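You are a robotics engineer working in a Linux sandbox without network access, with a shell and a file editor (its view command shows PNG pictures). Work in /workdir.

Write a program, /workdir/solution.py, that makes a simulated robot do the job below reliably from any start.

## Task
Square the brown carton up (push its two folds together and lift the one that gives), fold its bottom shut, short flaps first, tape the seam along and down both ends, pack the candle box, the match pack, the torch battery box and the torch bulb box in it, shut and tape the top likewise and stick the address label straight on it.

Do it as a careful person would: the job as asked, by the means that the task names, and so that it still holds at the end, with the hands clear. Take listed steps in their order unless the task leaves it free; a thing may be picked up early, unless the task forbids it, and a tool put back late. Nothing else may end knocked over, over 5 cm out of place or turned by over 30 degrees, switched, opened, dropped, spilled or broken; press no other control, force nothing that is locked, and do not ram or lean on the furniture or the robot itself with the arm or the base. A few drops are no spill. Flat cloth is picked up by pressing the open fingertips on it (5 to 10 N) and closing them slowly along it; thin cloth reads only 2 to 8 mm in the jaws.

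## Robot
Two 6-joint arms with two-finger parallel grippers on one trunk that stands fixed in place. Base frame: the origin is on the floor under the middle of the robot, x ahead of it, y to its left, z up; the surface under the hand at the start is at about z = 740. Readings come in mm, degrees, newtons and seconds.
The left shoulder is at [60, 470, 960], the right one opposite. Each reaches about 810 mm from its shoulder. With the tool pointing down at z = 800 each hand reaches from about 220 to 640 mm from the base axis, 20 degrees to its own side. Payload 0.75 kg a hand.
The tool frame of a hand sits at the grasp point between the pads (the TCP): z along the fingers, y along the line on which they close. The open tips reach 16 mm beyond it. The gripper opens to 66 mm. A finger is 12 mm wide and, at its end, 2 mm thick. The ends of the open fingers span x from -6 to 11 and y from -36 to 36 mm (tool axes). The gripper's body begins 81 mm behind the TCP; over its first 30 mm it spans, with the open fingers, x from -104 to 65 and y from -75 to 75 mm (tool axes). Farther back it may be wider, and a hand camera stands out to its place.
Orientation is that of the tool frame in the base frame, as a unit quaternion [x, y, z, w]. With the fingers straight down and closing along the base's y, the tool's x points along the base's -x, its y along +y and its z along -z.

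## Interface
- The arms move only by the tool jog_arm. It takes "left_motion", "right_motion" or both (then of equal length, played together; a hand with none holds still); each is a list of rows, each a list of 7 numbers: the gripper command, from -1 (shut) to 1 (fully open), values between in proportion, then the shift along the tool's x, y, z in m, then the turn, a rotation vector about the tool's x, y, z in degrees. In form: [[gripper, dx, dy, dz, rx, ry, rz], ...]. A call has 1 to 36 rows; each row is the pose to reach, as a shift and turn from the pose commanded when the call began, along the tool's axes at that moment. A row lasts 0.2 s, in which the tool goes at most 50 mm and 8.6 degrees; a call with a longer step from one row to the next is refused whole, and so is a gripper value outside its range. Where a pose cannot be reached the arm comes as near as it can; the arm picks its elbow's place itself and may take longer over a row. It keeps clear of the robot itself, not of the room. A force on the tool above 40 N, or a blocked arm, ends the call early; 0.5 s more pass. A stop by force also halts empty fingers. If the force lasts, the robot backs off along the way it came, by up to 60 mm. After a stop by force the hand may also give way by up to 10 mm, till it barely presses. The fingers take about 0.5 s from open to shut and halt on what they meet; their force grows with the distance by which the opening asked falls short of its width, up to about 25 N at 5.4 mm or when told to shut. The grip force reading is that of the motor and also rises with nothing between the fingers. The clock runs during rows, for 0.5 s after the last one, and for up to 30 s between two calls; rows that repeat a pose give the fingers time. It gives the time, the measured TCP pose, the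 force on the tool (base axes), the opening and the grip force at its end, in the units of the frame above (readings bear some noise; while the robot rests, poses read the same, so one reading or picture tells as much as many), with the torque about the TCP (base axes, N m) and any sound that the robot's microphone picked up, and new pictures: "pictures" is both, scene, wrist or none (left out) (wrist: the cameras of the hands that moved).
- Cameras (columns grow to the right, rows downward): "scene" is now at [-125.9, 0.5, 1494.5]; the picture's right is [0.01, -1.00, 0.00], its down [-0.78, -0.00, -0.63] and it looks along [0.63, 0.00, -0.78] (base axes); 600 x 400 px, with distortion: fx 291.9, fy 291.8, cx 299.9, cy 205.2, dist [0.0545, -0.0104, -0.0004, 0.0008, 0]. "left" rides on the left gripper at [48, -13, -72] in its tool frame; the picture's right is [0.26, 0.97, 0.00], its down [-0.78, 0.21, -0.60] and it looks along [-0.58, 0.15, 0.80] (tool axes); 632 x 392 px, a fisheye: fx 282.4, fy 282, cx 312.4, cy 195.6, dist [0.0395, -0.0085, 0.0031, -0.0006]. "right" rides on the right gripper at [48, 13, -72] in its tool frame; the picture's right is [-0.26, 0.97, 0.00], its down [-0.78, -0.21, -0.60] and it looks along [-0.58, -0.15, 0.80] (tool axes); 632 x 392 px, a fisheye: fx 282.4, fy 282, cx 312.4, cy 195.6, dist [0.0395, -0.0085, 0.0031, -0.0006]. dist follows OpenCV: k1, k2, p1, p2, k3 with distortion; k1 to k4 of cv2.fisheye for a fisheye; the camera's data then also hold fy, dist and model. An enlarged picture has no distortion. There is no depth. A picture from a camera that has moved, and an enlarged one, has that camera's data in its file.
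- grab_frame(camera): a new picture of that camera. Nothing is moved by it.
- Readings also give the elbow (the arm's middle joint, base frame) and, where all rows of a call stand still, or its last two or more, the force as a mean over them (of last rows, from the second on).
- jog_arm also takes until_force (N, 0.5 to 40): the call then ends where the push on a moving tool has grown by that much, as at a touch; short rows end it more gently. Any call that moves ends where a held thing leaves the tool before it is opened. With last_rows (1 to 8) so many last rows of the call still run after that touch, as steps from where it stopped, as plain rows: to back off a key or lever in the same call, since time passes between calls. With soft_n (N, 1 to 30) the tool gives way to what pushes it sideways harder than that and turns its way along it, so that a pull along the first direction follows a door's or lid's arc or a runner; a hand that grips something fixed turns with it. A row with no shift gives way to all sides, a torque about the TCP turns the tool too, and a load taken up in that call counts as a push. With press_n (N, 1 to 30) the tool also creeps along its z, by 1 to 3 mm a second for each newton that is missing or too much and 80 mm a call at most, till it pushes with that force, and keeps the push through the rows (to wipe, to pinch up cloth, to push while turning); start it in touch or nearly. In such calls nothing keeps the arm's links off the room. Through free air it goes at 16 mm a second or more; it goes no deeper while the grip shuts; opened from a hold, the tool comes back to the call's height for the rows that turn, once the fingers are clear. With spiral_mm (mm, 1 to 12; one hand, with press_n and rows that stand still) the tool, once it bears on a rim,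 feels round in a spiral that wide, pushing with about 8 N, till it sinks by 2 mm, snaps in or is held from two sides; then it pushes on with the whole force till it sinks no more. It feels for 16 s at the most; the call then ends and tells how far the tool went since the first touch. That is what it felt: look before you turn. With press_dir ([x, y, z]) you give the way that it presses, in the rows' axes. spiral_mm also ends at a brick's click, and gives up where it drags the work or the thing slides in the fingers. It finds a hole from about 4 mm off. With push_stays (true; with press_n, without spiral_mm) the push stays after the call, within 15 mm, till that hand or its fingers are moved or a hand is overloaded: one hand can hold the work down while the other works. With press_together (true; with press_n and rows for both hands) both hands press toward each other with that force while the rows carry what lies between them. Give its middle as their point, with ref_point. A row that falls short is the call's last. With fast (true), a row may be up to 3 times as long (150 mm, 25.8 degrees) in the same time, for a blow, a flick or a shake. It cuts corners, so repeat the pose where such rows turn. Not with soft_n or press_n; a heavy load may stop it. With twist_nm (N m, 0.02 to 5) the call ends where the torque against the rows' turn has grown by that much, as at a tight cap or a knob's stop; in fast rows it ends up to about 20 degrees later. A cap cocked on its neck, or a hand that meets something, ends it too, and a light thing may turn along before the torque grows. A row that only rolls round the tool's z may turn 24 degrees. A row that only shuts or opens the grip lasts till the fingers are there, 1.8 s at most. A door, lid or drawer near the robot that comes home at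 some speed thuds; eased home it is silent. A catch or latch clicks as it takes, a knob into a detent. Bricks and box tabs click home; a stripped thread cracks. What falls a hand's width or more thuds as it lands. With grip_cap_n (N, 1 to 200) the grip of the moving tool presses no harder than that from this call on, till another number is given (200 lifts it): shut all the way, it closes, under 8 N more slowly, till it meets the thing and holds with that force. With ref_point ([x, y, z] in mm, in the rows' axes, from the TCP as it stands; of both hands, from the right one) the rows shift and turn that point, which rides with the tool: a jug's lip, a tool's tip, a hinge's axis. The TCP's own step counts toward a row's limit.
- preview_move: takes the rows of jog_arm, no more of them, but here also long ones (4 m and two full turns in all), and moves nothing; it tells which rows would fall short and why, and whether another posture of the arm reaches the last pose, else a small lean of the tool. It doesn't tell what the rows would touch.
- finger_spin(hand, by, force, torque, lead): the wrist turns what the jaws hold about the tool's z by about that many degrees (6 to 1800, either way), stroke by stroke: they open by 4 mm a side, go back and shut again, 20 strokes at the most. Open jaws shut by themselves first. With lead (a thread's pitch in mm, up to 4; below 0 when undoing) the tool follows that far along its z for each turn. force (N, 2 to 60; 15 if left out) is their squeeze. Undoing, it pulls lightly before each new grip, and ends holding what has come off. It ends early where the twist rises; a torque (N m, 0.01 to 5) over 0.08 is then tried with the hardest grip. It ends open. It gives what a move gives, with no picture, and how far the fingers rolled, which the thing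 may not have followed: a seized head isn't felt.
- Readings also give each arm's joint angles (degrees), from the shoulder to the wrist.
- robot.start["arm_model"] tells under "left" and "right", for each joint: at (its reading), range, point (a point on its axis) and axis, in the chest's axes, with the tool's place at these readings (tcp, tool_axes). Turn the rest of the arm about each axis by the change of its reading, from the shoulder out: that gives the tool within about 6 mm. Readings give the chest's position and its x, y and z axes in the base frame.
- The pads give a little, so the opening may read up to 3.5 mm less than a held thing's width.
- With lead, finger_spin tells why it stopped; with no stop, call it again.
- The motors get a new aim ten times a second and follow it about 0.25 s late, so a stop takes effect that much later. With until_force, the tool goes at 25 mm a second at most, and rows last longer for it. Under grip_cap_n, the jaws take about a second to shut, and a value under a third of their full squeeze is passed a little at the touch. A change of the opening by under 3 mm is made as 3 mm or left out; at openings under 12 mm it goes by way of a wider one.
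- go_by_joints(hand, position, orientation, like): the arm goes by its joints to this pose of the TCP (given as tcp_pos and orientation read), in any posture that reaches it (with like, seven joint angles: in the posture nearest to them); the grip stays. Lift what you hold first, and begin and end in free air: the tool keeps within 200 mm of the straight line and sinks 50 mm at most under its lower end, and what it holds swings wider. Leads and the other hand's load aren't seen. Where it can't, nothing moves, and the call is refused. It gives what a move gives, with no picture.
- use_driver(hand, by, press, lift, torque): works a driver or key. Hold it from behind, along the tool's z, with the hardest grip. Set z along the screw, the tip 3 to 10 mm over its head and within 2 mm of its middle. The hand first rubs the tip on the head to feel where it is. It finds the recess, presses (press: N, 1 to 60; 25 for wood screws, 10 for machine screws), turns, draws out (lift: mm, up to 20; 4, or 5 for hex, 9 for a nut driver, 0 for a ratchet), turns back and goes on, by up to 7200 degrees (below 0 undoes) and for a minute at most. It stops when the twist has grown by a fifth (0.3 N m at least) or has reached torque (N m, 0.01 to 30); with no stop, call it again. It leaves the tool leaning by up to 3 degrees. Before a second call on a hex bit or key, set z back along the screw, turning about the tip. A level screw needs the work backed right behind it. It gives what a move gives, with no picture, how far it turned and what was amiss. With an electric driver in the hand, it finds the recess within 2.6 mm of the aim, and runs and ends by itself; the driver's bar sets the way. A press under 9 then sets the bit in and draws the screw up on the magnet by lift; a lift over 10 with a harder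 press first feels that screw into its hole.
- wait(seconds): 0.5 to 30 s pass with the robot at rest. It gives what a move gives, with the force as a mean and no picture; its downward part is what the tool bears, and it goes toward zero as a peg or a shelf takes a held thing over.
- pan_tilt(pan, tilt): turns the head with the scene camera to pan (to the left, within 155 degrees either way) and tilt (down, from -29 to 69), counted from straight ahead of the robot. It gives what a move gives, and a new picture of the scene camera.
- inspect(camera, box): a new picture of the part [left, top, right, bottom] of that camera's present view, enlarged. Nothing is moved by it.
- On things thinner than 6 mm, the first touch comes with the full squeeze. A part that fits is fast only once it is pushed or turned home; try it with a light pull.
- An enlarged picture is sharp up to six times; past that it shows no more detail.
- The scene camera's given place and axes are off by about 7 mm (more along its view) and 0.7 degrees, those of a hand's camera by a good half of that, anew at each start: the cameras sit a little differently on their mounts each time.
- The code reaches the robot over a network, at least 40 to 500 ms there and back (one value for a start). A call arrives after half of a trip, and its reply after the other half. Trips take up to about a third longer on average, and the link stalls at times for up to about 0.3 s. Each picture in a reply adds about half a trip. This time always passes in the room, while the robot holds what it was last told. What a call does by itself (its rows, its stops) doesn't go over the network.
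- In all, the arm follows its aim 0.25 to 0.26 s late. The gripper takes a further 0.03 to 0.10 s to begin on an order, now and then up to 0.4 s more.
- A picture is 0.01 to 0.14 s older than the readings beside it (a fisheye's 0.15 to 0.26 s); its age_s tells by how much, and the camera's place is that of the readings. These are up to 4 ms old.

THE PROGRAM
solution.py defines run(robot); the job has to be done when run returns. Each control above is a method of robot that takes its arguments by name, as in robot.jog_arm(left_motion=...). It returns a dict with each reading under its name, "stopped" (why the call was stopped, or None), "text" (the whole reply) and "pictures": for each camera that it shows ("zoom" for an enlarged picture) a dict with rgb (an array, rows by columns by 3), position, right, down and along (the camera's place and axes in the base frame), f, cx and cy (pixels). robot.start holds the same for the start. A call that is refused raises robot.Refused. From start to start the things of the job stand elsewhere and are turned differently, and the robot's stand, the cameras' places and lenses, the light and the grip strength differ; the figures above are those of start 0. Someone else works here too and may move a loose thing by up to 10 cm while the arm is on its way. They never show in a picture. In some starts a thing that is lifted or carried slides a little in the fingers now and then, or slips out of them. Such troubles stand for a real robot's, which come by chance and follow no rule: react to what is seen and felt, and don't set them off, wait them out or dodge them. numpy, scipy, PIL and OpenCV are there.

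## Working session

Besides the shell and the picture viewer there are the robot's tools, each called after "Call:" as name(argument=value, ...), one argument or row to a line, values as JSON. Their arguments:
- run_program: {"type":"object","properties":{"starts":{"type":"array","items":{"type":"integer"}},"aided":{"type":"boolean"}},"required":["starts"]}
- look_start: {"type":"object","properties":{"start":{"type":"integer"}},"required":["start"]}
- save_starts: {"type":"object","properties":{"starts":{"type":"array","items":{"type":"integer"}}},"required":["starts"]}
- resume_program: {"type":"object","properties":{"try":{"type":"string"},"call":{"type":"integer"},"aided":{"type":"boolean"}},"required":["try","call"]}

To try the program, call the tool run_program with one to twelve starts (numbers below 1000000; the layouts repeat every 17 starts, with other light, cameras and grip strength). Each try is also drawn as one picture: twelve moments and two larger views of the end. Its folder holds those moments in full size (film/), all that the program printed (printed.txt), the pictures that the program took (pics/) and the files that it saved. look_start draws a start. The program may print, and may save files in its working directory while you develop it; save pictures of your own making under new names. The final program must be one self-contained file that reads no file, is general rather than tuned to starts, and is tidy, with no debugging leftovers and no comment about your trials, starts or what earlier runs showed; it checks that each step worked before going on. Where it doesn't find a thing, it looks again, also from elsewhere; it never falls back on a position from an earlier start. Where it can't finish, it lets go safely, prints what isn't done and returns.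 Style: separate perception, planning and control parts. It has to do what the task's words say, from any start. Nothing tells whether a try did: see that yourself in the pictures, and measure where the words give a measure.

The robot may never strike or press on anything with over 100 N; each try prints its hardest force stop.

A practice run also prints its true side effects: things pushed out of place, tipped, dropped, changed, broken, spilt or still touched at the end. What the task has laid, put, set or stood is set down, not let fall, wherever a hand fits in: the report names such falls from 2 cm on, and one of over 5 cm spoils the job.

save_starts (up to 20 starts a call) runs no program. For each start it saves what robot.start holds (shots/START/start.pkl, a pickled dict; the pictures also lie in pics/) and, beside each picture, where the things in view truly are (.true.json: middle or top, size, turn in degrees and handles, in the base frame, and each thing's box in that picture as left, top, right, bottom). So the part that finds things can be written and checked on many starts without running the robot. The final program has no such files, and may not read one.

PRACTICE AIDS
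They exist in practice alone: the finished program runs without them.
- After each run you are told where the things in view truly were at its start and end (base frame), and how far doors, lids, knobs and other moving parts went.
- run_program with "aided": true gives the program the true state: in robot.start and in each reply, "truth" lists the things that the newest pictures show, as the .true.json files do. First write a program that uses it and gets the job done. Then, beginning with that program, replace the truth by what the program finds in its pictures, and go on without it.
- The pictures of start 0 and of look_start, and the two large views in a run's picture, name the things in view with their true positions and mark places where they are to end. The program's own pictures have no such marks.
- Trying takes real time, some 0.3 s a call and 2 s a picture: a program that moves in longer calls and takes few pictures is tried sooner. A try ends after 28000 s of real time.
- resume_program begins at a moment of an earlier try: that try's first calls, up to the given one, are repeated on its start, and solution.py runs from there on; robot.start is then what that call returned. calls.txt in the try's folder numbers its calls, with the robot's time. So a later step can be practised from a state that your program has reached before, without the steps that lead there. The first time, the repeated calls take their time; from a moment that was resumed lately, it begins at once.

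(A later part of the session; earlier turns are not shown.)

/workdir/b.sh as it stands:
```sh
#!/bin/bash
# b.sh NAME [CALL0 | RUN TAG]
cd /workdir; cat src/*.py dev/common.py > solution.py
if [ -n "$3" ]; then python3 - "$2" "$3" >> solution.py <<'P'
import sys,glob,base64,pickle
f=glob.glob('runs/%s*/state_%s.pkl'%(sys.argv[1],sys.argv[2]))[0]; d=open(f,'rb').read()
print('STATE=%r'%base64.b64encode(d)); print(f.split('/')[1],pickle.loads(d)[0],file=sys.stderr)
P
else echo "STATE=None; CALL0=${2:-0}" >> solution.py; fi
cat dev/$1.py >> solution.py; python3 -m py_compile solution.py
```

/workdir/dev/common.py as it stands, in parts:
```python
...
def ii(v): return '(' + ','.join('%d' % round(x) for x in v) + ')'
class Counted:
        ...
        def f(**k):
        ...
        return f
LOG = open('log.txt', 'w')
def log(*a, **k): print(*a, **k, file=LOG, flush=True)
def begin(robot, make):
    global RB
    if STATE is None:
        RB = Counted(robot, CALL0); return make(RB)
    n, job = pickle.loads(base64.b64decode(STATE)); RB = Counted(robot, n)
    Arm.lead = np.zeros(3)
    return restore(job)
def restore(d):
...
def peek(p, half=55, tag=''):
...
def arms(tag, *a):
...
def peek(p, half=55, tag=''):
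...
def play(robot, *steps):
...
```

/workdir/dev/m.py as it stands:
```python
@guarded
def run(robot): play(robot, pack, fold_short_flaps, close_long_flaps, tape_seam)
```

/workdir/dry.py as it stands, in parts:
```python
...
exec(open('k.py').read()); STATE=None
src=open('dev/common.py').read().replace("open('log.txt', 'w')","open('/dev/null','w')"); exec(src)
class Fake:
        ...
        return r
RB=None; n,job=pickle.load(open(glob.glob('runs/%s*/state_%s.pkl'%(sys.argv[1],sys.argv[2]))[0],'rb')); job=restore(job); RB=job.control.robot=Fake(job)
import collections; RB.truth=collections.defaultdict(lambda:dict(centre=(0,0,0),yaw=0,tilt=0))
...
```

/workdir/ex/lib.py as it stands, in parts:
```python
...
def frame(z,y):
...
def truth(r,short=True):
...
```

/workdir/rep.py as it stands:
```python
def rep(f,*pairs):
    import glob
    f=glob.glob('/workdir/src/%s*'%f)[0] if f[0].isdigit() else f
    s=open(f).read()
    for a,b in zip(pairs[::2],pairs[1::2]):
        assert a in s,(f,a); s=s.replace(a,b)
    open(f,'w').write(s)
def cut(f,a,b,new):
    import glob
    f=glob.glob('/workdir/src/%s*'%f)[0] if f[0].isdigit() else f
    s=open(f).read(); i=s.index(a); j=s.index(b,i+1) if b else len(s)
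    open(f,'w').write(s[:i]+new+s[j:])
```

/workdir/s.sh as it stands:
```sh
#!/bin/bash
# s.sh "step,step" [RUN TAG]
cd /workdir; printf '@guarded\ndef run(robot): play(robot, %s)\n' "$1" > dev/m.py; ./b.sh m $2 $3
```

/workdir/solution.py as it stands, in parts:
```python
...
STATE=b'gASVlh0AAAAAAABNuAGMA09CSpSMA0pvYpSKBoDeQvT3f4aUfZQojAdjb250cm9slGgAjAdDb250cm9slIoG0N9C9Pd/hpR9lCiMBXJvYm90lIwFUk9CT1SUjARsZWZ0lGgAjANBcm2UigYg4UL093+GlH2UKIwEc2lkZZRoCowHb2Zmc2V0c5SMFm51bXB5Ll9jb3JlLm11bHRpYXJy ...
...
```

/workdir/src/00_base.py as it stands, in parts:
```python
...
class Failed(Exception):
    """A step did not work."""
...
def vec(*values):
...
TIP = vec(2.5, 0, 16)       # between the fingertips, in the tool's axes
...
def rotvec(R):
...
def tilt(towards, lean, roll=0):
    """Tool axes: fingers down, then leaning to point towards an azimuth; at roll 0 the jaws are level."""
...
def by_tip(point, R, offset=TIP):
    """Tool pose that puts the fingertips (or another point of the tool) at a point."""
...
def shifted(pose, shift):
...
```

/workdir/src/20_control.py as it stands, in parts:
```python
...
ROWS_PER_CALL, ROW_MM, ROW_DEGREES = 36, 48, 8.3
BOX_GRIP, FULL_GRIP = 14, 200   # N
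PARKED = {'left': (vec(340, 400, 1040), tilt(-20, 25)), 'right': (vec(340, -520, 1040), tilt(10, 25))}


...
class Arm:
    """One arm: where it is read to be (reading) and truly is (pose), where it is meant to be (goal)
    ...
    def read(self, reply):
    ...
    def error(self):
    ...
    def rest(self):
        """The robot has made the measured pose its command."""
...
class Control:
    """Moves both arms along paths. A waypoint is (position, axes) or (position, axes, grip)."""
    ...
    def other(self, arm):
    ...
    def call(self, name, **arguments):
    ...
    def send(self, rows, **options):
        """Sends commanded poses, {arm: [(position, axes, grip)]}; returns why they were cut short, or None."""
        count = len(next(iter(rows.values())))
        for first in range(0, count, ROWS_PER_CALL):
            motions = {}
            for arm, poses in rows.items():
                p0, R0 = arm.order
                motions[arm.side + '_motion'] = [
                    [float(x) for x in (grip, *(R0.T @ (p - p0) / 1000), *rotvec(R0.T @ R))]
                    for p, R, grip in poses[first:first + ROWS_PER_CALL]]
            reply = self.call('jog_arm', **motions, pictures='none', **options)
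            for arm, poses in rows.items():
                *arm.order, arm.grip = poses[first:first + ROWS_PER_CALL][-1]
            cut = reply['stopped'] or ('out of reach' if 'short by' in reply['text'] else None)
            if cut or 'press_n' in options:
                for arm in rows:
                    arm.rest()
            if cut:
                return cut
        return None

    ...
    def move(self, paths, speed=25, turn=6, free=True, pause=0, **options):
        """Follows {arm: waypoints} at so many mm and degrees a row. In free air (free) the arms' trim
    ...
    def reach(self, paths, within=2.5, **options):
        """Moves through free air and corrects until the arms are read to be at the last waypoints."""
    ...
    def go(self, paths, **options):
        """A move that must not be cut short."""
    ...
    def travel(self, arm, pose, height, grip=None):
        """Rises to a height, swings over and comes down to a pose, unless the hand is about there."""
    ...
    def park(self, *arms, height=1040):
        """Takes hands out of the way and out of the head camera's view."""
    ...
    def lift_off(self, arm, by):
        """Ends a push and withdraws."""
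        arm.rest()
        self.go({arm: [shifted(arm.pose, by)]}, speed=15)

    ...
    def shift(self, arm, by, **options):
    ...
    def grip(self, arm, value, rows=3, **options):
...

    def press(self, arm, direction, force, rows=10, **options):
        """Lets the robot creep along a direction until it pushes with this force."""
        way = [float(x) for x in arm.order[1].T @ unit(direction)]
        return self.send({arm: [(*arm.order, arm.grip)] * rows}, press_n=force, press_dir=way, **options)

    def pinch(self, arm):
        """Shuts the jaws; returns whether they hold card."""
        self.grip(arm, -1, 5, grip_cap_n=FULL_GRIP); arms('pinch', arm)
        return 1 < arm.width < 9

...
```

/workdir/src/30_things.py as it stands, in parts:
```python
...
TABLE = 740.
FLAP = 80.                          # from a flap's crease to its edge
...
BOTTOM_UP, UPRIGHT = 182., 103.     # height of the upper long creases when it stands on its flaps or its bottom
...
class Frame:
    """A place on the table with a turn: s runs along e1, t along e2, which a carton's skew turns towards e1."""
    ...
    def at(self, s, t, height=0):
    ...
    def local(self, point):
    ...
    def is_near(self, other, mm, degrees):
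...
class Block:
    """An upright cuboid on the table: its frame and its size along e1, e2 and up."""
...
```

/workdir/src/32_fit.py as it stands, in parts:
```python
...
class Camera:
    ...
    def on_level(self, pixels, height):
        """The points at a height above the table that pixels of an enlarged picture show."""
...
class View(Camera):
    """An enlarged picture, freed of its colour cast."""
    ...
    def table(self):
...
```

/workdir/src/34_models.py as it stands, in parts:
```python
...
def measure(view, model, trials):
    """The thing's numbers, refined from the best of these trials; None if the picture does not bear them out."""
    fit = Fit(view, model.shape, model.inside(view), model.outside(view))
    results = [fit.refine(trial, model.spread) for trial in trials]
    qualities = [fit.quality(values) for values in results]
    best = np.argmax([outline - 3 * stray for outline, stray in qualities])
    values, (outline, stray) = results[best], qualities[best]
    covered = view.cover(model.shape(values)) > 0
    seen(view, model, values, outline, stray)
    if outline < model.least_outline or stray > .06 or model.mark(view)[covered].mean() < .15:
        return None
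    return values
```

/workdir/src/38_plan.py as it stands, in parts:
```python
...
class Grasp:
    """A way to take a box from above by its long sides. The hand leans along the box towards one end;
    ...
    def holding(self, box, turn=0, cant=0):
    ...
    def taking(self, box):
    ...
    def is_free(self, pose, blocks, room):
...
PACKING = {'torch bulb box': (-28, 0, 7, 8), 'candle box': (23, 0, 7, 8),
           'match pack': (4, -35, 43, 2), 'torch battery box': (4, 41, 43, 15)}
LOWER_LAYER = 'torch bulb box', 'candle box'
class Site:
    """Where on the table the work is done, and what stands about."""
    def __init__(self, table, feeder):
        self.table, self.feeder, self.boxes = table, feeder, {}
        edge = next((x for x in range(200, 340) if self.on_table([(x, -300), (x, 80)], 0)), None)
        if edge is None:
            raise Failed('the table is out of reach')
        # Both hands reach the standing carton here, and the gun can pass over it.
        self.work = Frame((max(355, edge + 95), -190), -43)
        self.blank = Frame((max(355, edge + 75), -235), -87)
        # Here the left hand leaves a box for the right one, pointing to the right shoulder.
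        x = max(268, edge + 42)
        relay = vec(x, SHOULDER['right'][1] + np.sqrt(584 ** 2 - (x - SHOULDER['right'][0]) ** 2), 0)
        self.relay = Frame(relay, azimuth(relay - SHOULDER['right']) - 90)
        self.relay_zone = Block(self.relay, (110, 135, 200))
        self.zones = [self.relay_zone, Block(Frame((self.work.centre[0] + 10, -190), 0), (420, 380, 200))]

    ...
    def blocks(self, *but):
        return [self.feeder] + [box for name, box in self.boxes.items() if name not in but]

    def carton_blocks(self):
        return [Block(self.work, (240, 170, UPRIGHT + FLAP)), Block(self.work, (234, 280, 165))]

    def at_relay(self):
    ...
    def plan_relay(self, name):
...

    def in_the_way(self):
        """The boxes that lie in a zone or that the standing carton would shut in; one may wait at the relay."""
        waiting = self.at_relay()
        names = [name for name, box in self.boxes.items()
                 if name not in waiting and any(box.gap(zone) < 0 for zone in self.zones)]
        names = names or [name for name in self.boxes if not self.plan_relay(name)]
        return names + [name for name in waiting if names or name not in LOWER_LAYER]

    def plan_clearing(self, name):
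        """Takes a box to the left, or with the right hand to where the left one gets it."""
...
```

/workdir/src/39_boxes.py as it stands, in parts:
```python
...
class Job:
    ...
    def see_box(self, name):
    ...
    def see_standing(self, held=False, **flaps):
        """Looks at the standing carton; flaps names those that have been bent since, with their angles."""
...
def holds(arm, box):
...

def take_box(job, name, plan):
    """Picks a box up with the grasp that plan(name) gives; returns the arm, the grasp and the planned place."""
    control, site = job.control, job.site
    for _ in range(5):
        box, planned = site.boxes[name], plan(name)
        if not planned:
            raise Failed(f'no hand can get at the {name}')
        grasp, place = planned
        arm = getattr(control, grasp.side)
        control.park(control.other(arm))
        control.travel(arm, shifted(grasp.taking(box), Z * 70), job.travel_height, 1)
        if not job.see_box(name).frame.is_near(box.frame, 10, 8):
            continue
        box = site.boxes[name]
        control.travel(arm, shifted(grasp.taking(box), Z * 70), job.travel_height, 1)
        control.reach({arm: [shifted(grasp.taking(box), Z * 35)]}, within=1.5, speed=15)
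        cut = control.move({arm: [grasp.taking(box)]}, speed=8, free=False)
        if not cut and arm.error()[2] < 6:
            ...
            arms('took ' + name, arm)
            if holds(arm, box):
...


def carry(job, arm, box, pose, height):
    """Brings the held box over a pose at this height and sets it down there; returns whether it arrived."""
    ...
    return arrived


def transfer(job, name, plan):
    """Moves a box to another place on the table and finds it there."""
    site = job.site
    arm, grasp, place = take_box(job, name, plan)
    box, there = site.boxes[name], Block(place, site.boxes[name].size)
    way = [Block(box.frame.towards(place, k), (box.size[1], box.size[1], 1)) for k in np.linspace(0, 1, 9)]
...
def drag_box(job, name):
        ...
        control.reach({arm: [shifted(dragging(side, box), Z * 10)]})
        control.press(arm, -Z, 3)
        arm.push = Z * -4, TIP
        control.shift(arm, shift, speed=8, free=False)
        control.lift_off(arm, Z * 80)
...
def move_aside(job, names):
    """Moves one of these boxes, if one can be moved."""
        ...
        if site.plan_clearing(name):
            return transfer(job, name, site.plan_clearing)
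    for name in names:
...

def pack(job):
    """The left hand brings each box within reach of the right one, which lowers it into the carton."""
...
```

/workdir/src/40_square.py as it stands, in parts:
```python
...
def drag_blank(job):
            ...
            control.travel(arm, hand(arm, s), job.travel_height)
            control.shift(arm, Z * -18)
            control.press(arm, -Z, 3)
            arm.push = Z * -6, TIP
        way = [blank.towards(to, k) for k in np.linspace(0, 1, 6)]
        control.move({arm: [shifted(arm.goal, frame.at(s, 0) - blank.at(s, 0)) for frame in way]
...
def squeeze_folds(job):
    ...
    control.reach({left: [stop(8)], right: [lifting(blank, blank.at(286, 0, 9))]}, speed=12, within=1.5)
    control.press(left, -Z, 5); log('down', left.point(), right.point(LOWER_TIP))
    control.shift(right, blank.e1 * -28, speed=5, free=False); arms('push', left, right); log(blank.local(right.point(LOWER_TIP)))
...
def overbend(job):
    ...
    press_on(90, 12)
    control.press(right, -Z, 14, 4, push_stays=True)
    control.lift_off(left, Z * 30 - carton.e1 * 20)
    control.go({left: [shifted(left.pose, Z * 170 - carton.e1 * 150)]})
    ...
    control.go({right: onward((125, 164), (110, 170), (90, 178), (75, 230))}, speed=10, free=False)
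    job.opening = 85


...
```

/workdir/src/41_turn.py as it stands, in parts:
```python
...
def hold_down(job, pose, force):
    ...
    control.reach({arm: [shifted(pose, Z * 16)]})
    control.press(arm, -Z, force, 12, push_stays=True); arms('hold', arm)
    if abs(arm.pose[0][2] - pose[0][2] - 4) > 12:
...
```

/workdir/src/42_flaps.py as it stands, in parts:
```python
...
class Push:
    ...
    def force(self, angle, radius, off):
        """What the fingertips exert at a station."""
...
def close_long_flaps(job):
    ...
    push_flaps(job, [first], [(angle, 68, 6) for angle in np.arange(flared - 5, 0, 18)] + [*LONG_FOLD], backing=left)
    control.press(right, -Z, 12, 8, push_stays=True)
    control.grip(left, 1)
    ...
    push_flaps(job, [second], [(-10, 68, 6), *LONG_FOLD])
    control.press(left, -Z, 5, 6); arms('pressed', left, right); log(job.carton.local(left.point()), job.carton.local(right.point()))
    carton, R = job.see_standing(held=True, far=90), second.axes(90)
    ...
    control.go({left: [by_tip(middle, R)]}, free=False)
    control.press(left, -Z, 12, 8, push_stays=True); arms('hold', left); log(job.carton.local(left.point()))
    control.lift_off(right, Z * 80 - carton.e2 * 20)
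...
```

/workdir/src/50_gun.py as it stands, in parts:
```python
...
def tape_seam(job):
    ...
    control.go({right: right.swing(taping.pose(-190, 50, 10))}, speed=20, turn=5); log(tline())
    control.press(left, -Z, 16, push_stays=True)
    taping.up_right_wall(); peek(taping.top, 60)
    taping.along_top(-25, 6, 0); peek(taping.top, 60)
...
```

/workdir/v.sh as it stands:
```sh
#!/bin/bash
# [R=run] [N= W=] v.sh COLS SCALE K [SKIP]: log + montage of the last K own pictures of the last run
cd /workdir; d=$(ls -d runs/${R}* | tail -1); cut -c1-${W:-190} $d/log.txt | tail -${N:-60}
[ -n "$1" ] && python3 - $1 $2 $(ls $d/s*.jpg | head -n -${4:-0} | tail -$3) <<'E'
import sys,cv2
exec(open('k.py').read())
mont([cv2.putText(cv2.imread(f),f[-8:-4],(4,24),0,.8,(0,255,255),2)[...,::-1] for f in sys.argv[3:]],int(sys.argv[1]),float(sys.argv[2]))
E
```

```bash
cd /workdir && N=130 W=170 ./v.sh 4 0.6 16
```

```text
   #442 see torch bulb box (465,219,-6) q0.92 0.07 | (463,220,757) -5.0 t0
   #444 see torch bulb box (465,219,-5) q0.91 0.07 | (463,220,757) -5.0 t0
   #448 see torch bulb box (465,219,-6) q1.00 0.03 | (463,220,757) -5.0 t0
#455 took torch bulb box l p(460,222,755) e(-5,3,-11) F(-5,3,4) w38.7
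#462 set l p(264,80,758) e(-5,4,-9) F(0,1,8) w38.6
   #466 see carton (353,-209,-48,-2,-4,4,-43,-50) q0.97 0.01 | bbf=90; btf=-41; bw=92; carton (412,-152,792) y-48 t90; ftf=-46; gun (448,-636,769) y-8 t0; rbf=92; rtf=5; 
   #468 see torch bulb box (272,137,-20) q1.00 0.03 | (270,137,757) -20.0 t0
e "solution.py", line 1887, in run
    try: f(robot)
         ~^^^^^^^
  File "solution.py", line 1928, in run
    def run(robot): play(robot, pack, fold_short_flaps, close_long_flaps, tape_seam)
                    ~~~~^^^^^^^^^^^^^^^^^^^^^^^^^^^^^^^^^^^^^^^^^^^^^^^^^^^^^^^^^^^^
  File "solution.py", line 1922, in play
    for step in steps: step(job); mark(step.__name__, job)
                       ~~~~^^^^^
  File "solution.py", line 1223, in pack
    arm, grasp, _ = take_box(job, name, plan)
                    ~~~~~~~~^^^^^^^^^^^^^^^^^
  File "solution.py", line 1113, in take_box
    raise Failed(f'no hand can get at the {name}')
<run_path>.Failed: no hand can get at the torch bulb box
```

View /workdir/m.png

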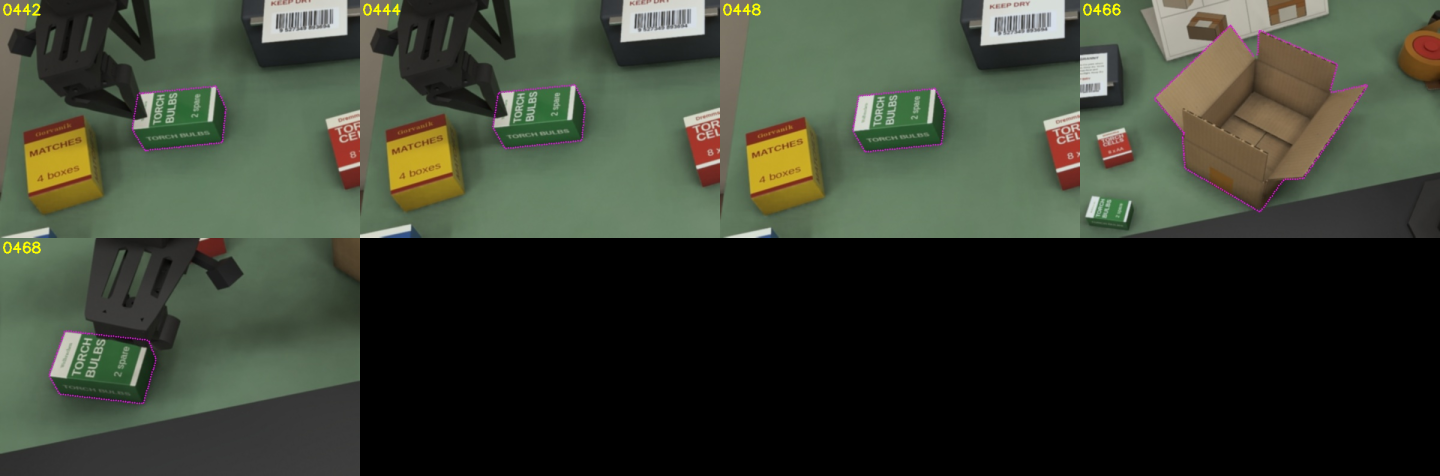

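```bash
cd /workdir && cat > st.py <<'E'
import sys
exec(open('k.py').read()); STATE=None; RB=None
exec(open('dev/common.py').read().replace("open('log.txt', 'w')","open('/dev/null','w')"))
def state(run,tag):
    n,job=pickle.load(open(glob.glob('runs/%s*/state_%s.pkl'%(run,tag))[0],'rb')); return restore(job)
import json
def pic(f,job):
    d=json.load(open(f.replace('.png','.json'))); d={k:(np.array(v) if isinstance(v,list) else v) for k,v in d.items()}; d['rgb']=cv2.imread(f)[...,::-1]; return View(d,job.eyes.mount,job.eyes.white)
E
ls runs/092_start7/pics | grep -v true | head -30; python3 - <<'E'
exec(open('/workdir/st.py').read())
for r,t in (('086','lock_tube'),('086','close_long_flaps'),('087','tape_seam'),('091','turn_over'),('091','flare')):
    j=state(r,t); print(t,j.control.left.trim.round(2).tolist(),j.control.right.trim.round(2).tolist())
fs=sorted(glob.glob('runs/092_start7/pics/*zoom*.png')); 
v=pic(fs[-2],j); print(fs[-2],v.on_level(vec(30,208)/.6,34))
E
sed -n 440,470p runs/092_start7/calls.txt | cut -c1-200
```

```text
499_zoom.json
499_zoom.png
501_zoom.json
501_zoom.png
502_zoom.json
502_zoom.png
503_zoom.json
503_zoom.png
505_zoom.json
505_zoom.png
506_zoom.json
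506_zoom.png
507_zoom.json
507_zoom.png
526_zoom.json
526_zoom.png
528_zoom.json
528_zoom.png
lock_tube [0.29, 0.21, -0.61, -1.04, 0.79, 1.15] [0.08, 0.21, 0.8, -0.1, 0.17, 0.74]
close_long_flaps [-0.32, -0.92, -0.24, -0.25, 0.98, 0.68] [-0.67, -0.5, -0.15, 1.46, -0.34, -0.84]
tape_seam [-0.35, -1.26, -0.64, 1.5, 1.19, -0.68] [-0.13, 0.2, -0.67, 1.5, 0.64, -0.56]
turn_over [-0.47, -1.5, 0.1, 1.5, -0.26, -1.5] [-0.9, -0.48, 0.34, -0.64, 0.67, 0.73]
flare [-1.05, -1.5, -0.04, 1.49, -1.12, -1.49] [-0.8, -0.97, 0.3, -0.17, 0.78, 0.56]
runs/092_start7/pics/526_zoom.png [262.3  76.  774. ]
440 918.5 s inspect
441 923.1 s jog_arm
442 923.5 s inspect
443 924.2 s inspect
444 924.8 s inspect
445 930.2 s jog_arm
446 930.5 s inspect
447 931.3 s inspect
448 932.0 s inspect
449 936.8 s jog_arm
450 938.2 s jog_arm
451 939.7 s jog_arm
452 940.8 s jog_arm
453 941.9 s jog_arm
454 943.8 s jog_arm
455 947.5 s jog_arm
456 951.6 s jog_arm
457 952.7 s jog_arm
458 953.8 s jog_arm
459 954.9 s jog_arm
460 956.1 s jog_arm
461 957.8 s jog_arm
462 959.6 s jog_arm
463 962.1 s jog_arm
464 964.1 s jog_arm
465 968.6 s jog_arm
466 969.0 s inspect
467 976.3 s jog_arm
468 976.7 s inspect
```

```bash
cd /workdir && cat > dev/e1.py <<'E'
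def probe(job):
    c=job.control; L=c.left
    def show(tag,ref):
        log(tag,'read-ref',ii(L.reading[0]-ref[0]),rotvec(L.reading[1]@ref[1].T),ii(L.force))
    def rel(rows,**k):
        r=c.call('jog_arm',left_motion=[[-1,*[float(x) for x in (L.order[1].T@vec(*d)/1000)],0,0,0] for d in rows],**k); return r
    pose=by_tip(vec(330,230,760),tilt(-42,45))
    c.travel(L,shifted(pose,Z*50),950,-1); show('before sync',L.order)
    for stays in (False,True):
        hi=shifted(pose,Z*50)
        r=c.call('go_by_joints',hand='left',position=list(map(float,hi[0])),orientation=list(map(float,Rotation.from_matrix(hi[1]).as_quat())),like=list(map(float,np.insert(L.q,2,0))))
        L.order=hi; show('synced',hi); log(r['text'][:150].replace('\n','|'),r['time'])
        rel([(0,0,-20),(0,0,-40),(0,0,-55)]); low=shifted(pose,Z*-5); show('low',low)
        r=rel([(0,0,0)]*12,press_n=20,press_dir=[float(x) for x in pose[1].T@-Z],**({'push_stays':True} if stays else {})); show('pressed',low); log([l for l in r['text'].split('\n') if not l.startswith(('left_','right_','chest','head'))], [k for k in r if not k.startswith(('left_','right_'))])
        c.call('wait',seconds=1); show('waited',low)
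        rel([(0,0,0)]*3); show('zero',low)
        rel([(0,0,1)]*3); show('one',low)
        rel([(0,0,25),(0,0,49),(0,0,49)]); show('up50',shifted(low,Z*50))
        rel([(0,0,-10),(0,0,-10)]); show('down to 40',shifted(low,Z*40))
@guarded
def run(robot): play(robot, probe)
E
./b.sh e1 091 flare
```

```text
091_start7 440
```

Call:
resume_program(
  try="091_start7",
  call=440,
  aided=true,
)

```text
start 7: the program ran to its end; ended at 948 s after 17 calls; force stops 2, the hardest at 58 N; side effects: none; picture: runs/093_start7/film.png
truly, at the start (base frame, mm): brown carton middle [330.0, -265.0, 742.0], turned -90.0 degrees; candle box middle [289.0, 45.0, 758.0], turned -2.0 degrees; brown carton inside top [285.0, -265.0, 823.0], turned -90.0 degrees; match pack middle [525.0, -58.0, 755.0], turned 92.0 degrees; torch battery box middle [397.0, 58.0, 755.0], turned -83.0 degrees; torch bulb box middle [463.0, 220.0, 757.0], turned -5.0 degrees; address label middle [541.0, 89.0, 815.0], turned -95.0 degrees; brown carton left wall middle [330.0, -230.0, 748.0], turned to 2.0 degrees (shut 90.0, open 0.0); brown carton left top flap middle [417.0, -231.0, 748.0], turned to 0.0 degrees (shut 90.0, open 0.0); brown carton left bottom flap middle [243.0, -230.0, 748.0], turned to 0.0 degrees (shut 90.0, open 0.0); brown carton front top flap middle [421.0, -266.0, 742.0], turned to 0.0 degrees (shut 90.0, open 0.0); brown carton front bottom flap middle [238.0, -265.0, 742.0], turned to 0.0 degrees (shut 90.0, open 0.0); label feeder middle [566.0, 87.0, 777.0], turned -95.0 degrees; brown carton back wall middle [328.0, -425.0, 751.0], turned to 178.0 degrees (shut 90.0, open 0.0); brown carton back top flap middle [420.0, -426.0, 751.0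], turned to 0.0 degrees (shut 90.0, open 0.0); brown carton back bottom flap middle [237.0, -425.0, 751.0], turned to 0.0 degrees (shut 90.0, open 0.0)
truly, at the end (base frame, mm): brown carton middle [412.0, -152.0, 792.0], turned -48.0 degrees; candle box middle [299.0, 341.0, 758.0], turned 92.0 degrees; brown carton inside top [351.0, -206.0, 748.0], turned -48.0 degrees; match pack middle [435.0, 321.0, 755.0], turned -81.0 degrees; torch battery box middle [397.0, 58.0, 755.0], turned -83.0 degrees; torch bulb box middle [463.0, 220.0, 757.0], turned -5.0 degrees; address label middle [541.0, 89.0, 815.0], turned -95.0 degrees; brown carton right top flap middle [428.0, -293.0, 880.0], turned to 5.8 degrees (shut 90.0, open 0.0); brown carton back top flap middle [273.0, -283.0, 873.0], turned to -41.7 degrees (shut 90.0, open 0.0); label feeder middle [566.0, 87.0, 777.0], turned -95.0 degrees; red tape gun middle [448.0, -636.0, 769.0], turned -8.0 degrees; brown carton right wall middle [430.0, -296.0, 792.0], turned to 87.9 degrees (shut 90.0, open 0.0); brown carton back wall middle [293.0, -265.0, 792.0], turned to 92.1 degrees (shut 90.0, open 0.0); brown carton left wall middle [275.0, -121.0, 792.0], turned to 87.9 degrees (shut 90.0, open 0.0); brown carton left top flap middle [275.0, -121.0, 880.0], turned to -0.0 degrees (shut 90.0, open 0.0); brown carton right bottom flap middle [402.0, -266.0, 748.0], turned to 92.7 degrees (shut 90.0, open 0.0)
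truly, parts that move: brown carton left wall turns from 90 (shut) to 0 (open) degrees: 2 at the start, 2 to 87.9 on the way, 87.9 at the end; brown carton left top flap turns from 90 (shut) to 0 (open) degrees: 0 at the start, 0 to 0 on the way, -0 at the end; brown carton left bottom flap turns from 90 (shut) to 0 (open) degrees: 0 at the start, 0 to 0 on the way, 0 at the end; brown carton front top flap turns from 90 (shut) to 0 (open) degrees: 0 at the start, -46.8 to 0 on the way, -46.8 at the end; brown carton front bottom flap turns from 90 (shut) to 0 (open) degrees: 0 at the start, 0 to 0 on the way, 0 at the end; brown carton back wall turns from 90 (shut) to 0 (open) degrees: 178 at the start, 92.1 to 178 on the way, 92.1 at the end; brown carton back top flap turns from 90 (shut) to 0 (open) degrees: 0 at the start, -41.7 to 0 on the way, -41.7 at the end; brown carton back bottom flap turns from 90 (shut) to 0 (open) degrees: 0 at the start, 0 to 90.2 on the way, 90.2 at the end
```

```bash
cd /workdir && W=700 ./v.sh
```

```text
before sync read-ref (-11,13,-19) [2.9 4.  0.5] (2,-2,4)
synced read-ref (-3,5,-4) [0.6 0.9 0.3] (-3,2,4)
time: 924.2|left_tcp_pos: [319.8, 241.2, 818.6]|left_orientation: [0.33, 0.867, -0.134, 0.349]|left_force: [-3.2, 2.0, 4.3]|left_wrist_torque: [0.15,  924.2
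low read-ref (-3,4,-3) [ 0.6  0.8 -0.3] (-2,1,6)
  !#444 stopped in row 5 (left hand): the force on the tool passed its limit at 58 N (the readings are from after the  []
pressed read-ref (-3,4,-15) [ 0.   0.4 -0.3] (-4,2,-1)
['time: 927.6', "left joints allow a turn about the tool's z of: [80.0, -170.0]", 'stops so far: 1, the hardest at 58 N', 'stopped in row 5 (left hand): the force on the tool passed its limit at 58 N (the readings are from after the stop); the commanded pose is now the measured one'] ['stopped', 'text', 'time', "left joints allow a turn about the tool's z of", 'chest position', 'chest axes', 'head pan, tilt', 'stops so far', 'stopped in row 5 (left hand)', 'truth', 'pictures']
waited read-ref (-3,4,-15) [ 0.   0.4 -0.3] (-3,2,0)
zero read-ref (-3,4,-15) [ 0.   0.4 -0.3] (-4,1,0)
one read-ref (-3,4,-15) [ 0.1  0.5 -0.3] (-1,2,-5)
up50 read-ref (-3,4,-18) [0.3 0.7 0. ] (6,-2,-8)
down to 40 read-ref (-3,4,-12) [ 0.   0.3 -0. ] (0,1,6)
synced read-ref (-5,5,-9) [0.9 1.2 0.2] (0,1,-8)
time: 936.9|left_tcp_pos: [318.4, 241.4, 813.6]|left_orientation: [0.331, 0.868, -0.133, 0.346]|left_force: [-0.4, 1.4, -7.9]|left_wrist_torque: [-0.1 936.9
low read-ref (-5,6,-3) [0.7 0.7 0.1] (-3,2,6)
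  !#452 stopped in row 5 (left hand): the force on the tool passed its limit at 58 N (the readings are from after the  []
pressed read-ref (-5,6,-15) [0. 0. 0.] (-3,2,0)
['time: 940.3', "left joints allow a turn about the tool's z of: [80.0, -170.0]", 'stops so far: 2, the hardest at 58 N', 'stopped in row 5 (left hand): the force on the tool passed its limit at 58 N (the readings are from after the stop); the commanded pose is now the measured one'] ['stopped', 'text', 'time', "left joints allow a turn about the tool's z of", 'chest position', 'chest axes', 'head pan, tilt', 'stops so far', 'stopped in row 5 (left hand)', 'truth', 'pictures']
waited read-ref (-5,6,-15) [0. 0. 0.] (-4,2,0)
zero read-ref (-5,6,-15) [0. 0. 0.] (-4,2,-1)
one read-ref (-5,6,-15) [0. 0. 0.] (-2,2,-2)
up50 read-ref (-4,5,-20) [ 0.3  0.3 -0.1] (3,-5,-10)
down to 40 read-ref (-3,5,-14) [-0.1 -0.1 -0.1] (1,-1,4)
== probe @457
```

```bash
cd /workdir && python3 - <<'E'
from rep import *
rep('dev/e1.py',"        r=rel([(0,0,0)]*12,press_n=20","        rel([(0,0,0)]*10,press_n=4,press_dir=[float(x) for x in pose[1].T@-Z]); show('touched',low)\n        r=rel([(0,0,0)]*12,press_n=16","vec(330,230,760)","vec(330,230,752)", "[k for k in r if not k.startswith(('left_','right_'))]","''")
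E
./b.sh e1 091 flare
```

```text
091_start7 440
```

Call:
resume_program(
  try="091_start7",
  call=440,
)

```text
start 7: the program ran to its end; ended at 954 s after 19 calls; force stops 2, the hardest at 55 N; side effects: none; picture: runs/094_start7/film.png
truly, at the start (base frame, mm): brown carton middle [330.0, -265.0, 742.0], turned -90.0 degrees; candle box middle [289.0, 45.0, 758.0], turned -2.0 degrees; brown carton inside top [285.0, -265.0, 823.0], turned -90.0 degrees; match pack middle [525.0, -58.0, 755.0], turned 92.0 degrees; torch battery box middle [397.0, 58.0, 755.0], turned -83.0 degrees; torch bulb box middle [463.0, 220.0, 757.0], turned -5.0 degrees; address label middle [541.0, 89.0, 815.0], turned -95.0 degrees; brown carton left wall middle [330.0, -230.0, 748.0], turned to 2.0 degrees (shut 90.0, open 0.0); brown carton left top flap middle [417.0, -231.0, 748.0], turned to 0.0 degrees (shut 90.0, open 0.0); brown carton left bottom flap middle [243.0, -230.0, 748.0], turned to 0.0 degrees (shut 90.0, open 0.0); brown carton front top flap middle [421.0, -266.0, 742.0], turned to 0.0 degrees (shut 90.0, open 0.0); brown carton front bottom flap middle [238.0, -265.0, 742.0], turned to 0.0 degrees (shut 90.0, open 0.0); label feeder middle [566.0, 87.0, 777.0], turned -95.0 degrees; brown carton back wall middle [328.0, -425.0, 751.0], turned to 178.0 degrees (shut 90.0, open 0.0); brown carton back top flap middle [420.0, -426.0, 751.0], turned to 0.0 degrees (shut 90.0, open 0.0); brown carton back bottom flap middle [237.0, -425.0, 751.0], turned to 0.0 degrees (shut 90.0, open 0.0)
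truly, at the end (base frame, mm): brown carton middle [412.0, -152.0, 792.0], turned -48.0 degrees; candle box middle [299.0, 341.0, 758.0], turned 92.0 degrees; brown carton inside top [351.0, -206.0, 748.0], turned -48.0 degrees; match pack middle [435.0, 321.0, 755.0], turned -81.0 degrees; torch battery box middle [397.0, 58.0, 755.0], turned -83.0 degrees; torch bulb box middle [463.0, 220.0, 757.0], turned -5.0 degrees; address label middle [541.0, 89.0, 815.0], turned -95.0 degrees; brown carton right top flap middle [428.0, -293.0, 880.0], turned to 5.8 degrees (shut 90.0, open 0.0); brown carton back top flap middle [273.0, -283.0, 873.0], turned to -41.7 degrees (shut 90.0, open 0.0); label feeder middle [566.0, 87.0, 777.0], turned -95.0 degrees; red tape gun middle [448.0, -636.0, 769.0], turned -8.0 degrees; brown carton right wall middle [430.0, -296.0, 792.0], turned to 87.9 degrees (shut 90.0, open 0.0); brown carton back wall middle [293.0, -265.0, 792.0], turned to 92.1 degrees (shut 90.0, open 0.0); brown carton left wall middle [275.0, -121.0, 792.0], turned to 87.9 degrees (shut 90.0, open 0.0); brown carton left top flap middle [275.0, -121.0, 880.0], turned to -0.0 degrees (shut 90.0, open 0.0); brown carton right bottom flap middle [402.0, -266.0, 748.0], turned to 92.7 degrees (shut 90.0, open 0.0)
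truly, parts that move: brown carton left wall turns from 90 (shut) to 0 (open) degrees: 2 at the start, 2 to 87.9 on the way, 87.9 at the end; brown carton left top flap turns from 90 (shut) to 0 (open) degrees: 0 at the start, 0 to 0 on the way, -0 at the end; brown carton left bottom flap turns from 90 (shut) to 0 (open) degrees: 0 at the start, 0 to 0 on the way, 0 at the end; brown carton front top flap turns from 90 (shut) to 0 (open) degrees: 0 at the start, -46.8 to 0 on the way, -46.8 at the end; brown carton front bottom flap turns from 90 (shut) to 0 (open) degrees: 0 at the start, 0 to 0 on the way, 0 at the end; brown carton back wall turns from 90 (shut) to 0 (open) degrees: 178 at the start, 92.1 to 178 on the way, 92.1 at the end; brown carton back top flap turns from 90 (shut) to 0 (open) degrees: 0 at the start, -41.7 to 0 on the way, -41.7 at the end; brown carton back bottom flap turns from 90 (shut) to 0 (open) degrees: 0 at the start, 0 to 90.2 on the way, 90.2 at the end
```

```bash
cd /workdir && W=700 ./v.sh | grep -v ^time
```

```text
before sync read-ref (-11,14,-19) [3.3 3.7 0.7] (2,-1,4)
synced read-ref (-4,5,-5) [0.8 1.  0.4] (-3,3,5)
low read-ref (-3,4,-3) [ 0.7  0.8 -0.3] (-2,1,6)
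touched read-ref (-3,4,-6) [ 0.8  0.9 -0.2] (-3,2,7)
  !#445 stopped in row 3 (left hand): the force on the tool passed its limit at 55 N (the readings are from after the  []
pressed read-ref (-3,4,-7) [ 0.2  0.4 -0.4] (-2,2,0)
['time: 930.1', "left joints allow a turn about the tool's z of: [80.0, -170.0]", 'stops so far: 1, the hardest at 55 N', 'stopped in row 3 (left hand): the force on the tool passed its limit at 55 N (the readings are from after the stop); the commanded pose is now the measured one'] 
waited read-ref (-3,4,-7) [ 0.2  0.4 -0.4] (-3,1,-2)
zero read-ref (-3,4,-7) [ 0.2  0.4 -0.4] (-3,2,-2)
one read-ref (-3,4,-7) [ 0.3  0.5 -0.2] (0,2,-4)
up50 read-ref (-3,4,-9) [ 0.4  0.5 -0.2] (4,-2,-10)
down to 40 read-ref (-2,3,-3) [-0.   0.1 -0.2] (2,-1,5)
synced read-ref (-4,5,-9) [ 0.9  1.2 -0.1] (0,2,-9)
low read-ref (-5,6,-3) [ 0.7  1.  -0. ] (-4,2,6)
touched read-ref (-5,5,-6) [ 0.6  0.9 -0. ] (-6,5,12)
  !#454 stopped in row 9 (left hand): the force on the tool passed its limit at 50 N (the readings are from after the  []
pressed read-ref (-5,6,-7) [-0.1  0.2 -0.1] (-6,4,3)
['time: 946.1', "left joints allow a turn about the tool's z of: [80.0, -170.0]", 'stops so far: 2, the hardest at 55 N', 'stopped in row 9 (left hand): the force on the tool passed its limit at 50 N (the readings are from after the stop); the commanded pose is now the measured one'] 
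waited read-ref (-5,6,-7) [-0.1  0.2 -0.1] (-3,4,1)
zero read-ref (-5,6,-7) [-0.1  0.2 -0.1] (-3,5,1)
one read-ref (-5,6,-7) [-0.1  0.2 -0.1] (-3,4,1)
up50 read-ref (-3,5,-11) [ 0.2  0.5 -0.3] (2,-3,-10)
down to 40 read-ref (-3,4,-6) [-0.2  0.2 -0.3] (1,-2,5)
== probe @459
```

```bash
cd /workdir
python3 - <<'E'
from rep import *
cut('20','    def press(','    def pinch(','''    def press(self, arm, force, limit=30):
        """Lowers the fingertips in small steps until they bear on something, and leans on it with this force."""
        unloaded = max(arm.force[2], JOINT_FRICTION)
        for _ in range(limit // 2):
            self.go({arm: [shifted(arm.goal, Z * -2)]}, free=False); log('      press', ii(arm.pose[0]), ii(arm.error()), ii(arm.force))
            if arm.force[2] > unloaded + 6:
                arm.goal = arm.pose
                return self.lean(arm, force)
        raise Failed(f'the {arm.side} fingers met nothing to press on')

    def lean(self, arm, force):
        arm.push = -force * Z, TIP
        self.go({arm: [arm.goal]}, free=False); arms('lean %d' % force, arm)

    def settle(self, arm):
        """In free air: renews the robot's command, which a press of its own leaves unknown."""
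        p, R = arm.order
        self.call('go_by_joints', hand=arm.side, position=p.tolist(), orientation=Rotation.from_matrix(R).as_quat().tolist(),
                  like=np.insert(arm.q, 2, 0).tolist())

''')
rep('20',"BOX_GRIP, FULL_GRIP = 14, 200   # N\n","BOX_GRIP, FULL_GRIP = 14, 200   # N\nJOINT_FRICTION = 5              # N that the force reading shows while a hand sinks through free air\n",
'''        arm.rest()
        self.go({arm: [shifted(arm.pose, by)]}, speed=15)''','''        self.go({arm: [shifted(arm.pose, by)]}, speed=15)''')
rep('40','''            control.shift(arm, Z * -18)
            control.press(arm, -Z, 3)
            arm.push = Z * -6, TIP
''','''            control.shift(arm, Z * -18)
            control.press(arm, 6)
''',"control.press(left, -Z, 5)","control.press(left, 5)",
"    control.press(right, -Z, 14, 4, push_stays=True)\n","    control.grip(right, right.grip, 4, press_n=14, press_dir=(right.order[1].T @ -Z).tolist(), push_stays=True)\n",
"    job.opening = 85\n","    control.settle(right)\n    job.opening = 85\n")
rep('41',"control.press(arm, -Z, force, 12, push_stays=True); arms('hold', arm)","control.press(arm, force)")
rep('42',"control.press(right, -Z, 12, 8, push_stays=True)","control.press(right, 12)","control.press(left, -Z, 5, 6);","control.press(left, 5);",
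"control.press(left, -Z, 12, 8, push_stays=True);","control.press(left, 14);")
rep('50',"    control.press(left, -Z, 16, push_stays=True)\n","    control.lean(left, 18)\n")
rep('34',"stray > .06","stray > .09")
cut('39','def take_box','def carry','''def take_box(job, name, grasp):
    """Picks a box up unless it has been moved while the hand was on its way; returns whether it is held."""
    control, arm, before = job.control, getattr(job.control, grasp.side), job.site.boxes[name]
    control.park(control.other(arm))
    control.travel(arm, shifted(grasp.taking(before), Z * 70), job.travel_height, 1)
    box = job.see_box(name)
    if not box.frame.is_near(before.frame, 10, 8):
        return False
    control.travel(arm, shifted(grasp.taking(box), Z * 70), job.travel_height, 1)
    control.reach({arm: [shifted(grasp.taking(box), Z * 35)]}, within=1.5, speed=15)
    if not control.move({arm: [grasp.taking(box)]}, speed=8, free=False) and arm.error()[2] < 6:
        control.move({arm: [(*grasp.taking(box), -1), grasp.holding(box)]}, turn=3, free=False, pause=6, grip_cap_n=BOX_GRIP)
        arms('took ' + name, arm)
        if holds(arm, box):
            return True
    control.grip(arm, 1)
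    control.lift_off(arm, Z * 70)
    control.park(arm)
    job.see_box(name)
    return False


''')
rep('39','''def transfer(job, name, plan):
    """Moves a box to another place on the table and finds it there."""
    site = job.site
    arm, grasp, place = take_box(job, name, plan)
''','''def transfer(job, name, grasp, place):
    """Tries to move a box to another place on the table."""
    site, arm = job.site, getattr(job.control, grasp.side)
    if not take_box(job, name, grasp):
        return
''',"transfer(job, name, site.plan_clearing)","transfer(job, name, *site.plan_clearing(name))",
'''        control.press(arm, -Z, 3)
        arm.push = Z * -4, TIP
''','''        control.press(arm, 4)
''')
cut('39','def pack(job)',None,'''def put_in(job, name, grasp):
    """Tries to lower a box into the carton with the right hand; returns whether it is in."""
    control, arm, (s, t, support, _) = job.control, job.control.right, PACKING[name]
    if not take_box(job, name, grasp):
        return False
    carton, box = job.see_standing(held=True), job.site.boxes[name]
    place = Frame(carton.at(s, t), carton.yaw + 90 - 90 * grasp.end)
    pose = shifted(grasp.holding(Block(place, box.size)), Z * (support + 3))
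    arrived = carry(job, arm, box, pose, TABLE + UPRIGHT + FLAP + 50)
    control.park(arm, height=990); peek(carton.at(0, 0, 60), 45); log(name, ii(carton.local(vec(*RB.truth[name]['centre']))), RB.truth[name]['yaw'] - carton.yaw, RB.truth[name]['tilt']) if name in RB.truth else 0
    if not arrived:
        job.see_box(name)
    return arrived


def pack_box(job, name):
    """The left hand brings a box within reach of the right one, which packs it."""
    site = job.site
    for _ in range(10):
        site.carton = job.carton
        if site.plan_packing(name):
            if put_in(job, name, site.plan_packing(name)):
                del site.boxes[name]
                return
        elif site.plan_relay(name):
            transfer(job, name, *site.plan_relay(name))
        else:
            move_aside(job, [name])
    raise Failed(f'the {name} did not get into the carton')


def pack(job):
    for name in sorted(PACKING, key=lambda name: (name not in LOWER_LAYER, name not in job.site.at_relay())):
        pack_box(job, name)
''')
rep('38',"        self.table, self.feeder, self.boxes = table, feeder, {}\n","        self.table, self.feeder, self.boxes, self.carton = table, feeder, {}, None\n",
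'''        return [self.feeder] + [box for name, box in self.boxes.items() if name not in but]
''','''        boxes = [box for name, box in self.boxes.items() if name not in but]
        return [self.feeder, *boxes, *(self.carton_blocks() if self.carton else [])]
''','''        return [Block(self.work, (240, 170, UPRIGHT + FLAP)), Block(self.work, (234, 280, 165))]
''','''        frame = self.carton or self.work
        return [Block(frame, (240, 170, UPRIGHT + FLAP)), Block(frame, (234, 280, 165))]
''','''    def in_the_way(self):''','''    def plan_packing(self, name):
        box, options = self.boxes[name], [Grasp('right', end, PACKING[name][3]) for end in (1, -1)]
        return next((grasp for grasp in options if grasp.is_free(grasp.taking(box), self.blocks(name), 0)), None)

    def in_the_way(self):''')
s=open('dev/common.py').read()
s=s.replace("    Arm.lead = np.zeros(3)\n","    Arm.lead = np.zeros(3); Site.carton = None\n")+'''
def resync(job):
    for a in (job.control.left, job.control.right): job.control.settle(a); a.trim *= 0
'''
open('dev/common.py','w').write(s)
E
./s.sh "resync, pack, fold_short_flaps, close_long_flaps, tape_seam" 091 flare
```

```text
091_start7 440
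```

Call:
resume_program(
  try="091_start7",
  call=440,
  aided=true,
)

```text
start 7: the program ran to its end; ended at 1397 s after 205 calls; force stops 0; side effects: gp carton right is still touched; gp carton left top is still touched; gp carton right top is still touched; picture: runs/095_start7/film.png
truly, at the start (base frame, mm): brown carton middle [330.0, -265.0, 742.0], turned -90.0 degrees; candle box middle [289.0, 45.0, 758.0], turned -2.0 degrees; brown carton inside top [285.0, -265.0, 823.0], turned -90.0 degrees; match pack middle [525.0, -58.0, 755.0], turned 92.0 degrees; torch battery box middle [397.0, 58.0, 755.0], turned -83.0 degrees; torch bulb box middle [463.0, 220.0, 757.0], turned -5.0 degrees; address label middle [541.0, 89.0, 815.0], turned -95.0 degrees; brown carton left wall middle [330.0, -230.0, 748.0], turned to 2.0 degrees (shut 90.0, open 0.0); brown carton left top flap middle [417.0, -231.0, 748.0], turned to 0.0 degrees (shut 90.0, open 0.0); brown carton left bottom flap middle [243.0, -230.0, 748.0], turned to 0.0 degrees (shut 90.0, open 0.0); brown carton front top flap middle [421.0, -266.0, 742.0], turned to 0.0 degrees (shut 90.0, open 0.0); brown carton front bottom flap middle [238.0, -265.0, 742.0], turned to 0.0 degrees (shut 90.0, open 0.0); label feeder middle [566.0, 87.0, 777.0], turned -95.0 degrees; brown carton back wall middle [328.0, -425.0, 751.0], turned to 178.0 degrees (shut 90.0, open 0.0); brown carton back top flap middle [420.0, -426.0, 751.0], turned to 0.0 degrees (shut 90.0, open 0.0); brown carton back bottom flap middle [237.0, -425.0, 751.0], turned to 0.0 degrees (shut 90.0, open 0.0)
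truly, at the end (base frame, mm): brown carton middle [411.0, -149.0, 792.0], turned -50.0 degrees; candle box middle [366.0, -223.0, 764.0], turned -49.0 degrees; brown carton inside top [348.0, -202.0, 748.0], turned -50.0 degrees; match pack middle [328.0, -230.0, 796.0], turned 130.0 degrees; torch battery box middle [385.0, -177.0, 796.0], turned -48.0 degrees; torch bulb box middle [327.0, -180.0, 764.0], turned -48.0 degrees; address label middle [541.0, 89.0, 815.0], turned -95.0 degrees; brown carton left top flap middle [299.0, -143.0, 822.0], turned to 115.1 degrees (shut 90.0, open 0.0); brown carton right top flap middle [414.0, -280.0, 803.0], turned to 153.6 degrees (shut 90.0, open 0.0); brown carton right wall middle [426.0, -293.0, 792.0], turned to 87.9 degrees (shut 90.0, open 0.0); brown carton left wall middle [274.0, -116.0, 792.0], turned to 87.9 degrees (shut 90.0, open 0.0); brown carton right bottom flap middle [399.0, -263.0, 745.0], turned to 89.8 degrees (shut 90.0, open 0.0); brown carton left bottom flap middle [302.0, -146.0, 745.0], turned to 89.8 degrees (shut 90.0, open 0.0); brown carton front bottom flap middle [380.0, -176.0, 742.0], turned to 90.1 degrees (shut 90.0, open 0.0); brown carton front top flap middle [433.0, -130.0, 871.0], turned to -46.6 degrees (shut 90.0, open 0.0); brown carton back wall middle [290.0, -260.0, 792.0], turned to 92.1 degrees (shut 90.0, open 0.0)
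truly, parts that move: brown carton left wall turns from 90 (shut) to 0 (open) degrees: 2 at the start, 2 to 87.9 on the way, 87.9 at the end; brown carton left top flap turns from 90 (shut) to 0 (open) degrees: 0 at the start, 0 to 115.1 on the way, 115.1 at the end; brown carton left bottom flap turns from 90 (shut) to 0 (open) degrees: 0 at the start, 0 to 89.9 on the way, 89.8 at the end; brown carton front top flap turns from 90 (shut) to 0 (open) degrees: 0 at the start, -46.8 to 0 on the way, -46.6 at the end; brown carton front bottom flap turns from 90 (shut) to 0 (open) degrees: 0 at the start, 0 to 90.2 on the way, 90.1 at the end; brown carton back wall turns from 90 (shut) to 0 (open) degrees: 178 at the start, 92.1 to 178 on the way, 92.1 at the end; brown carton back top flap turns from 90 (shut) to 0 (open) degrees: 0 at the start, -41.7 to 0 on the way, -41.5 at the end; brown carton back bottom flap turns from 90 (shut) to 0 (open) degrees: 0 at the start, 0 to 90.2 on the way, 90.1 at the end
```

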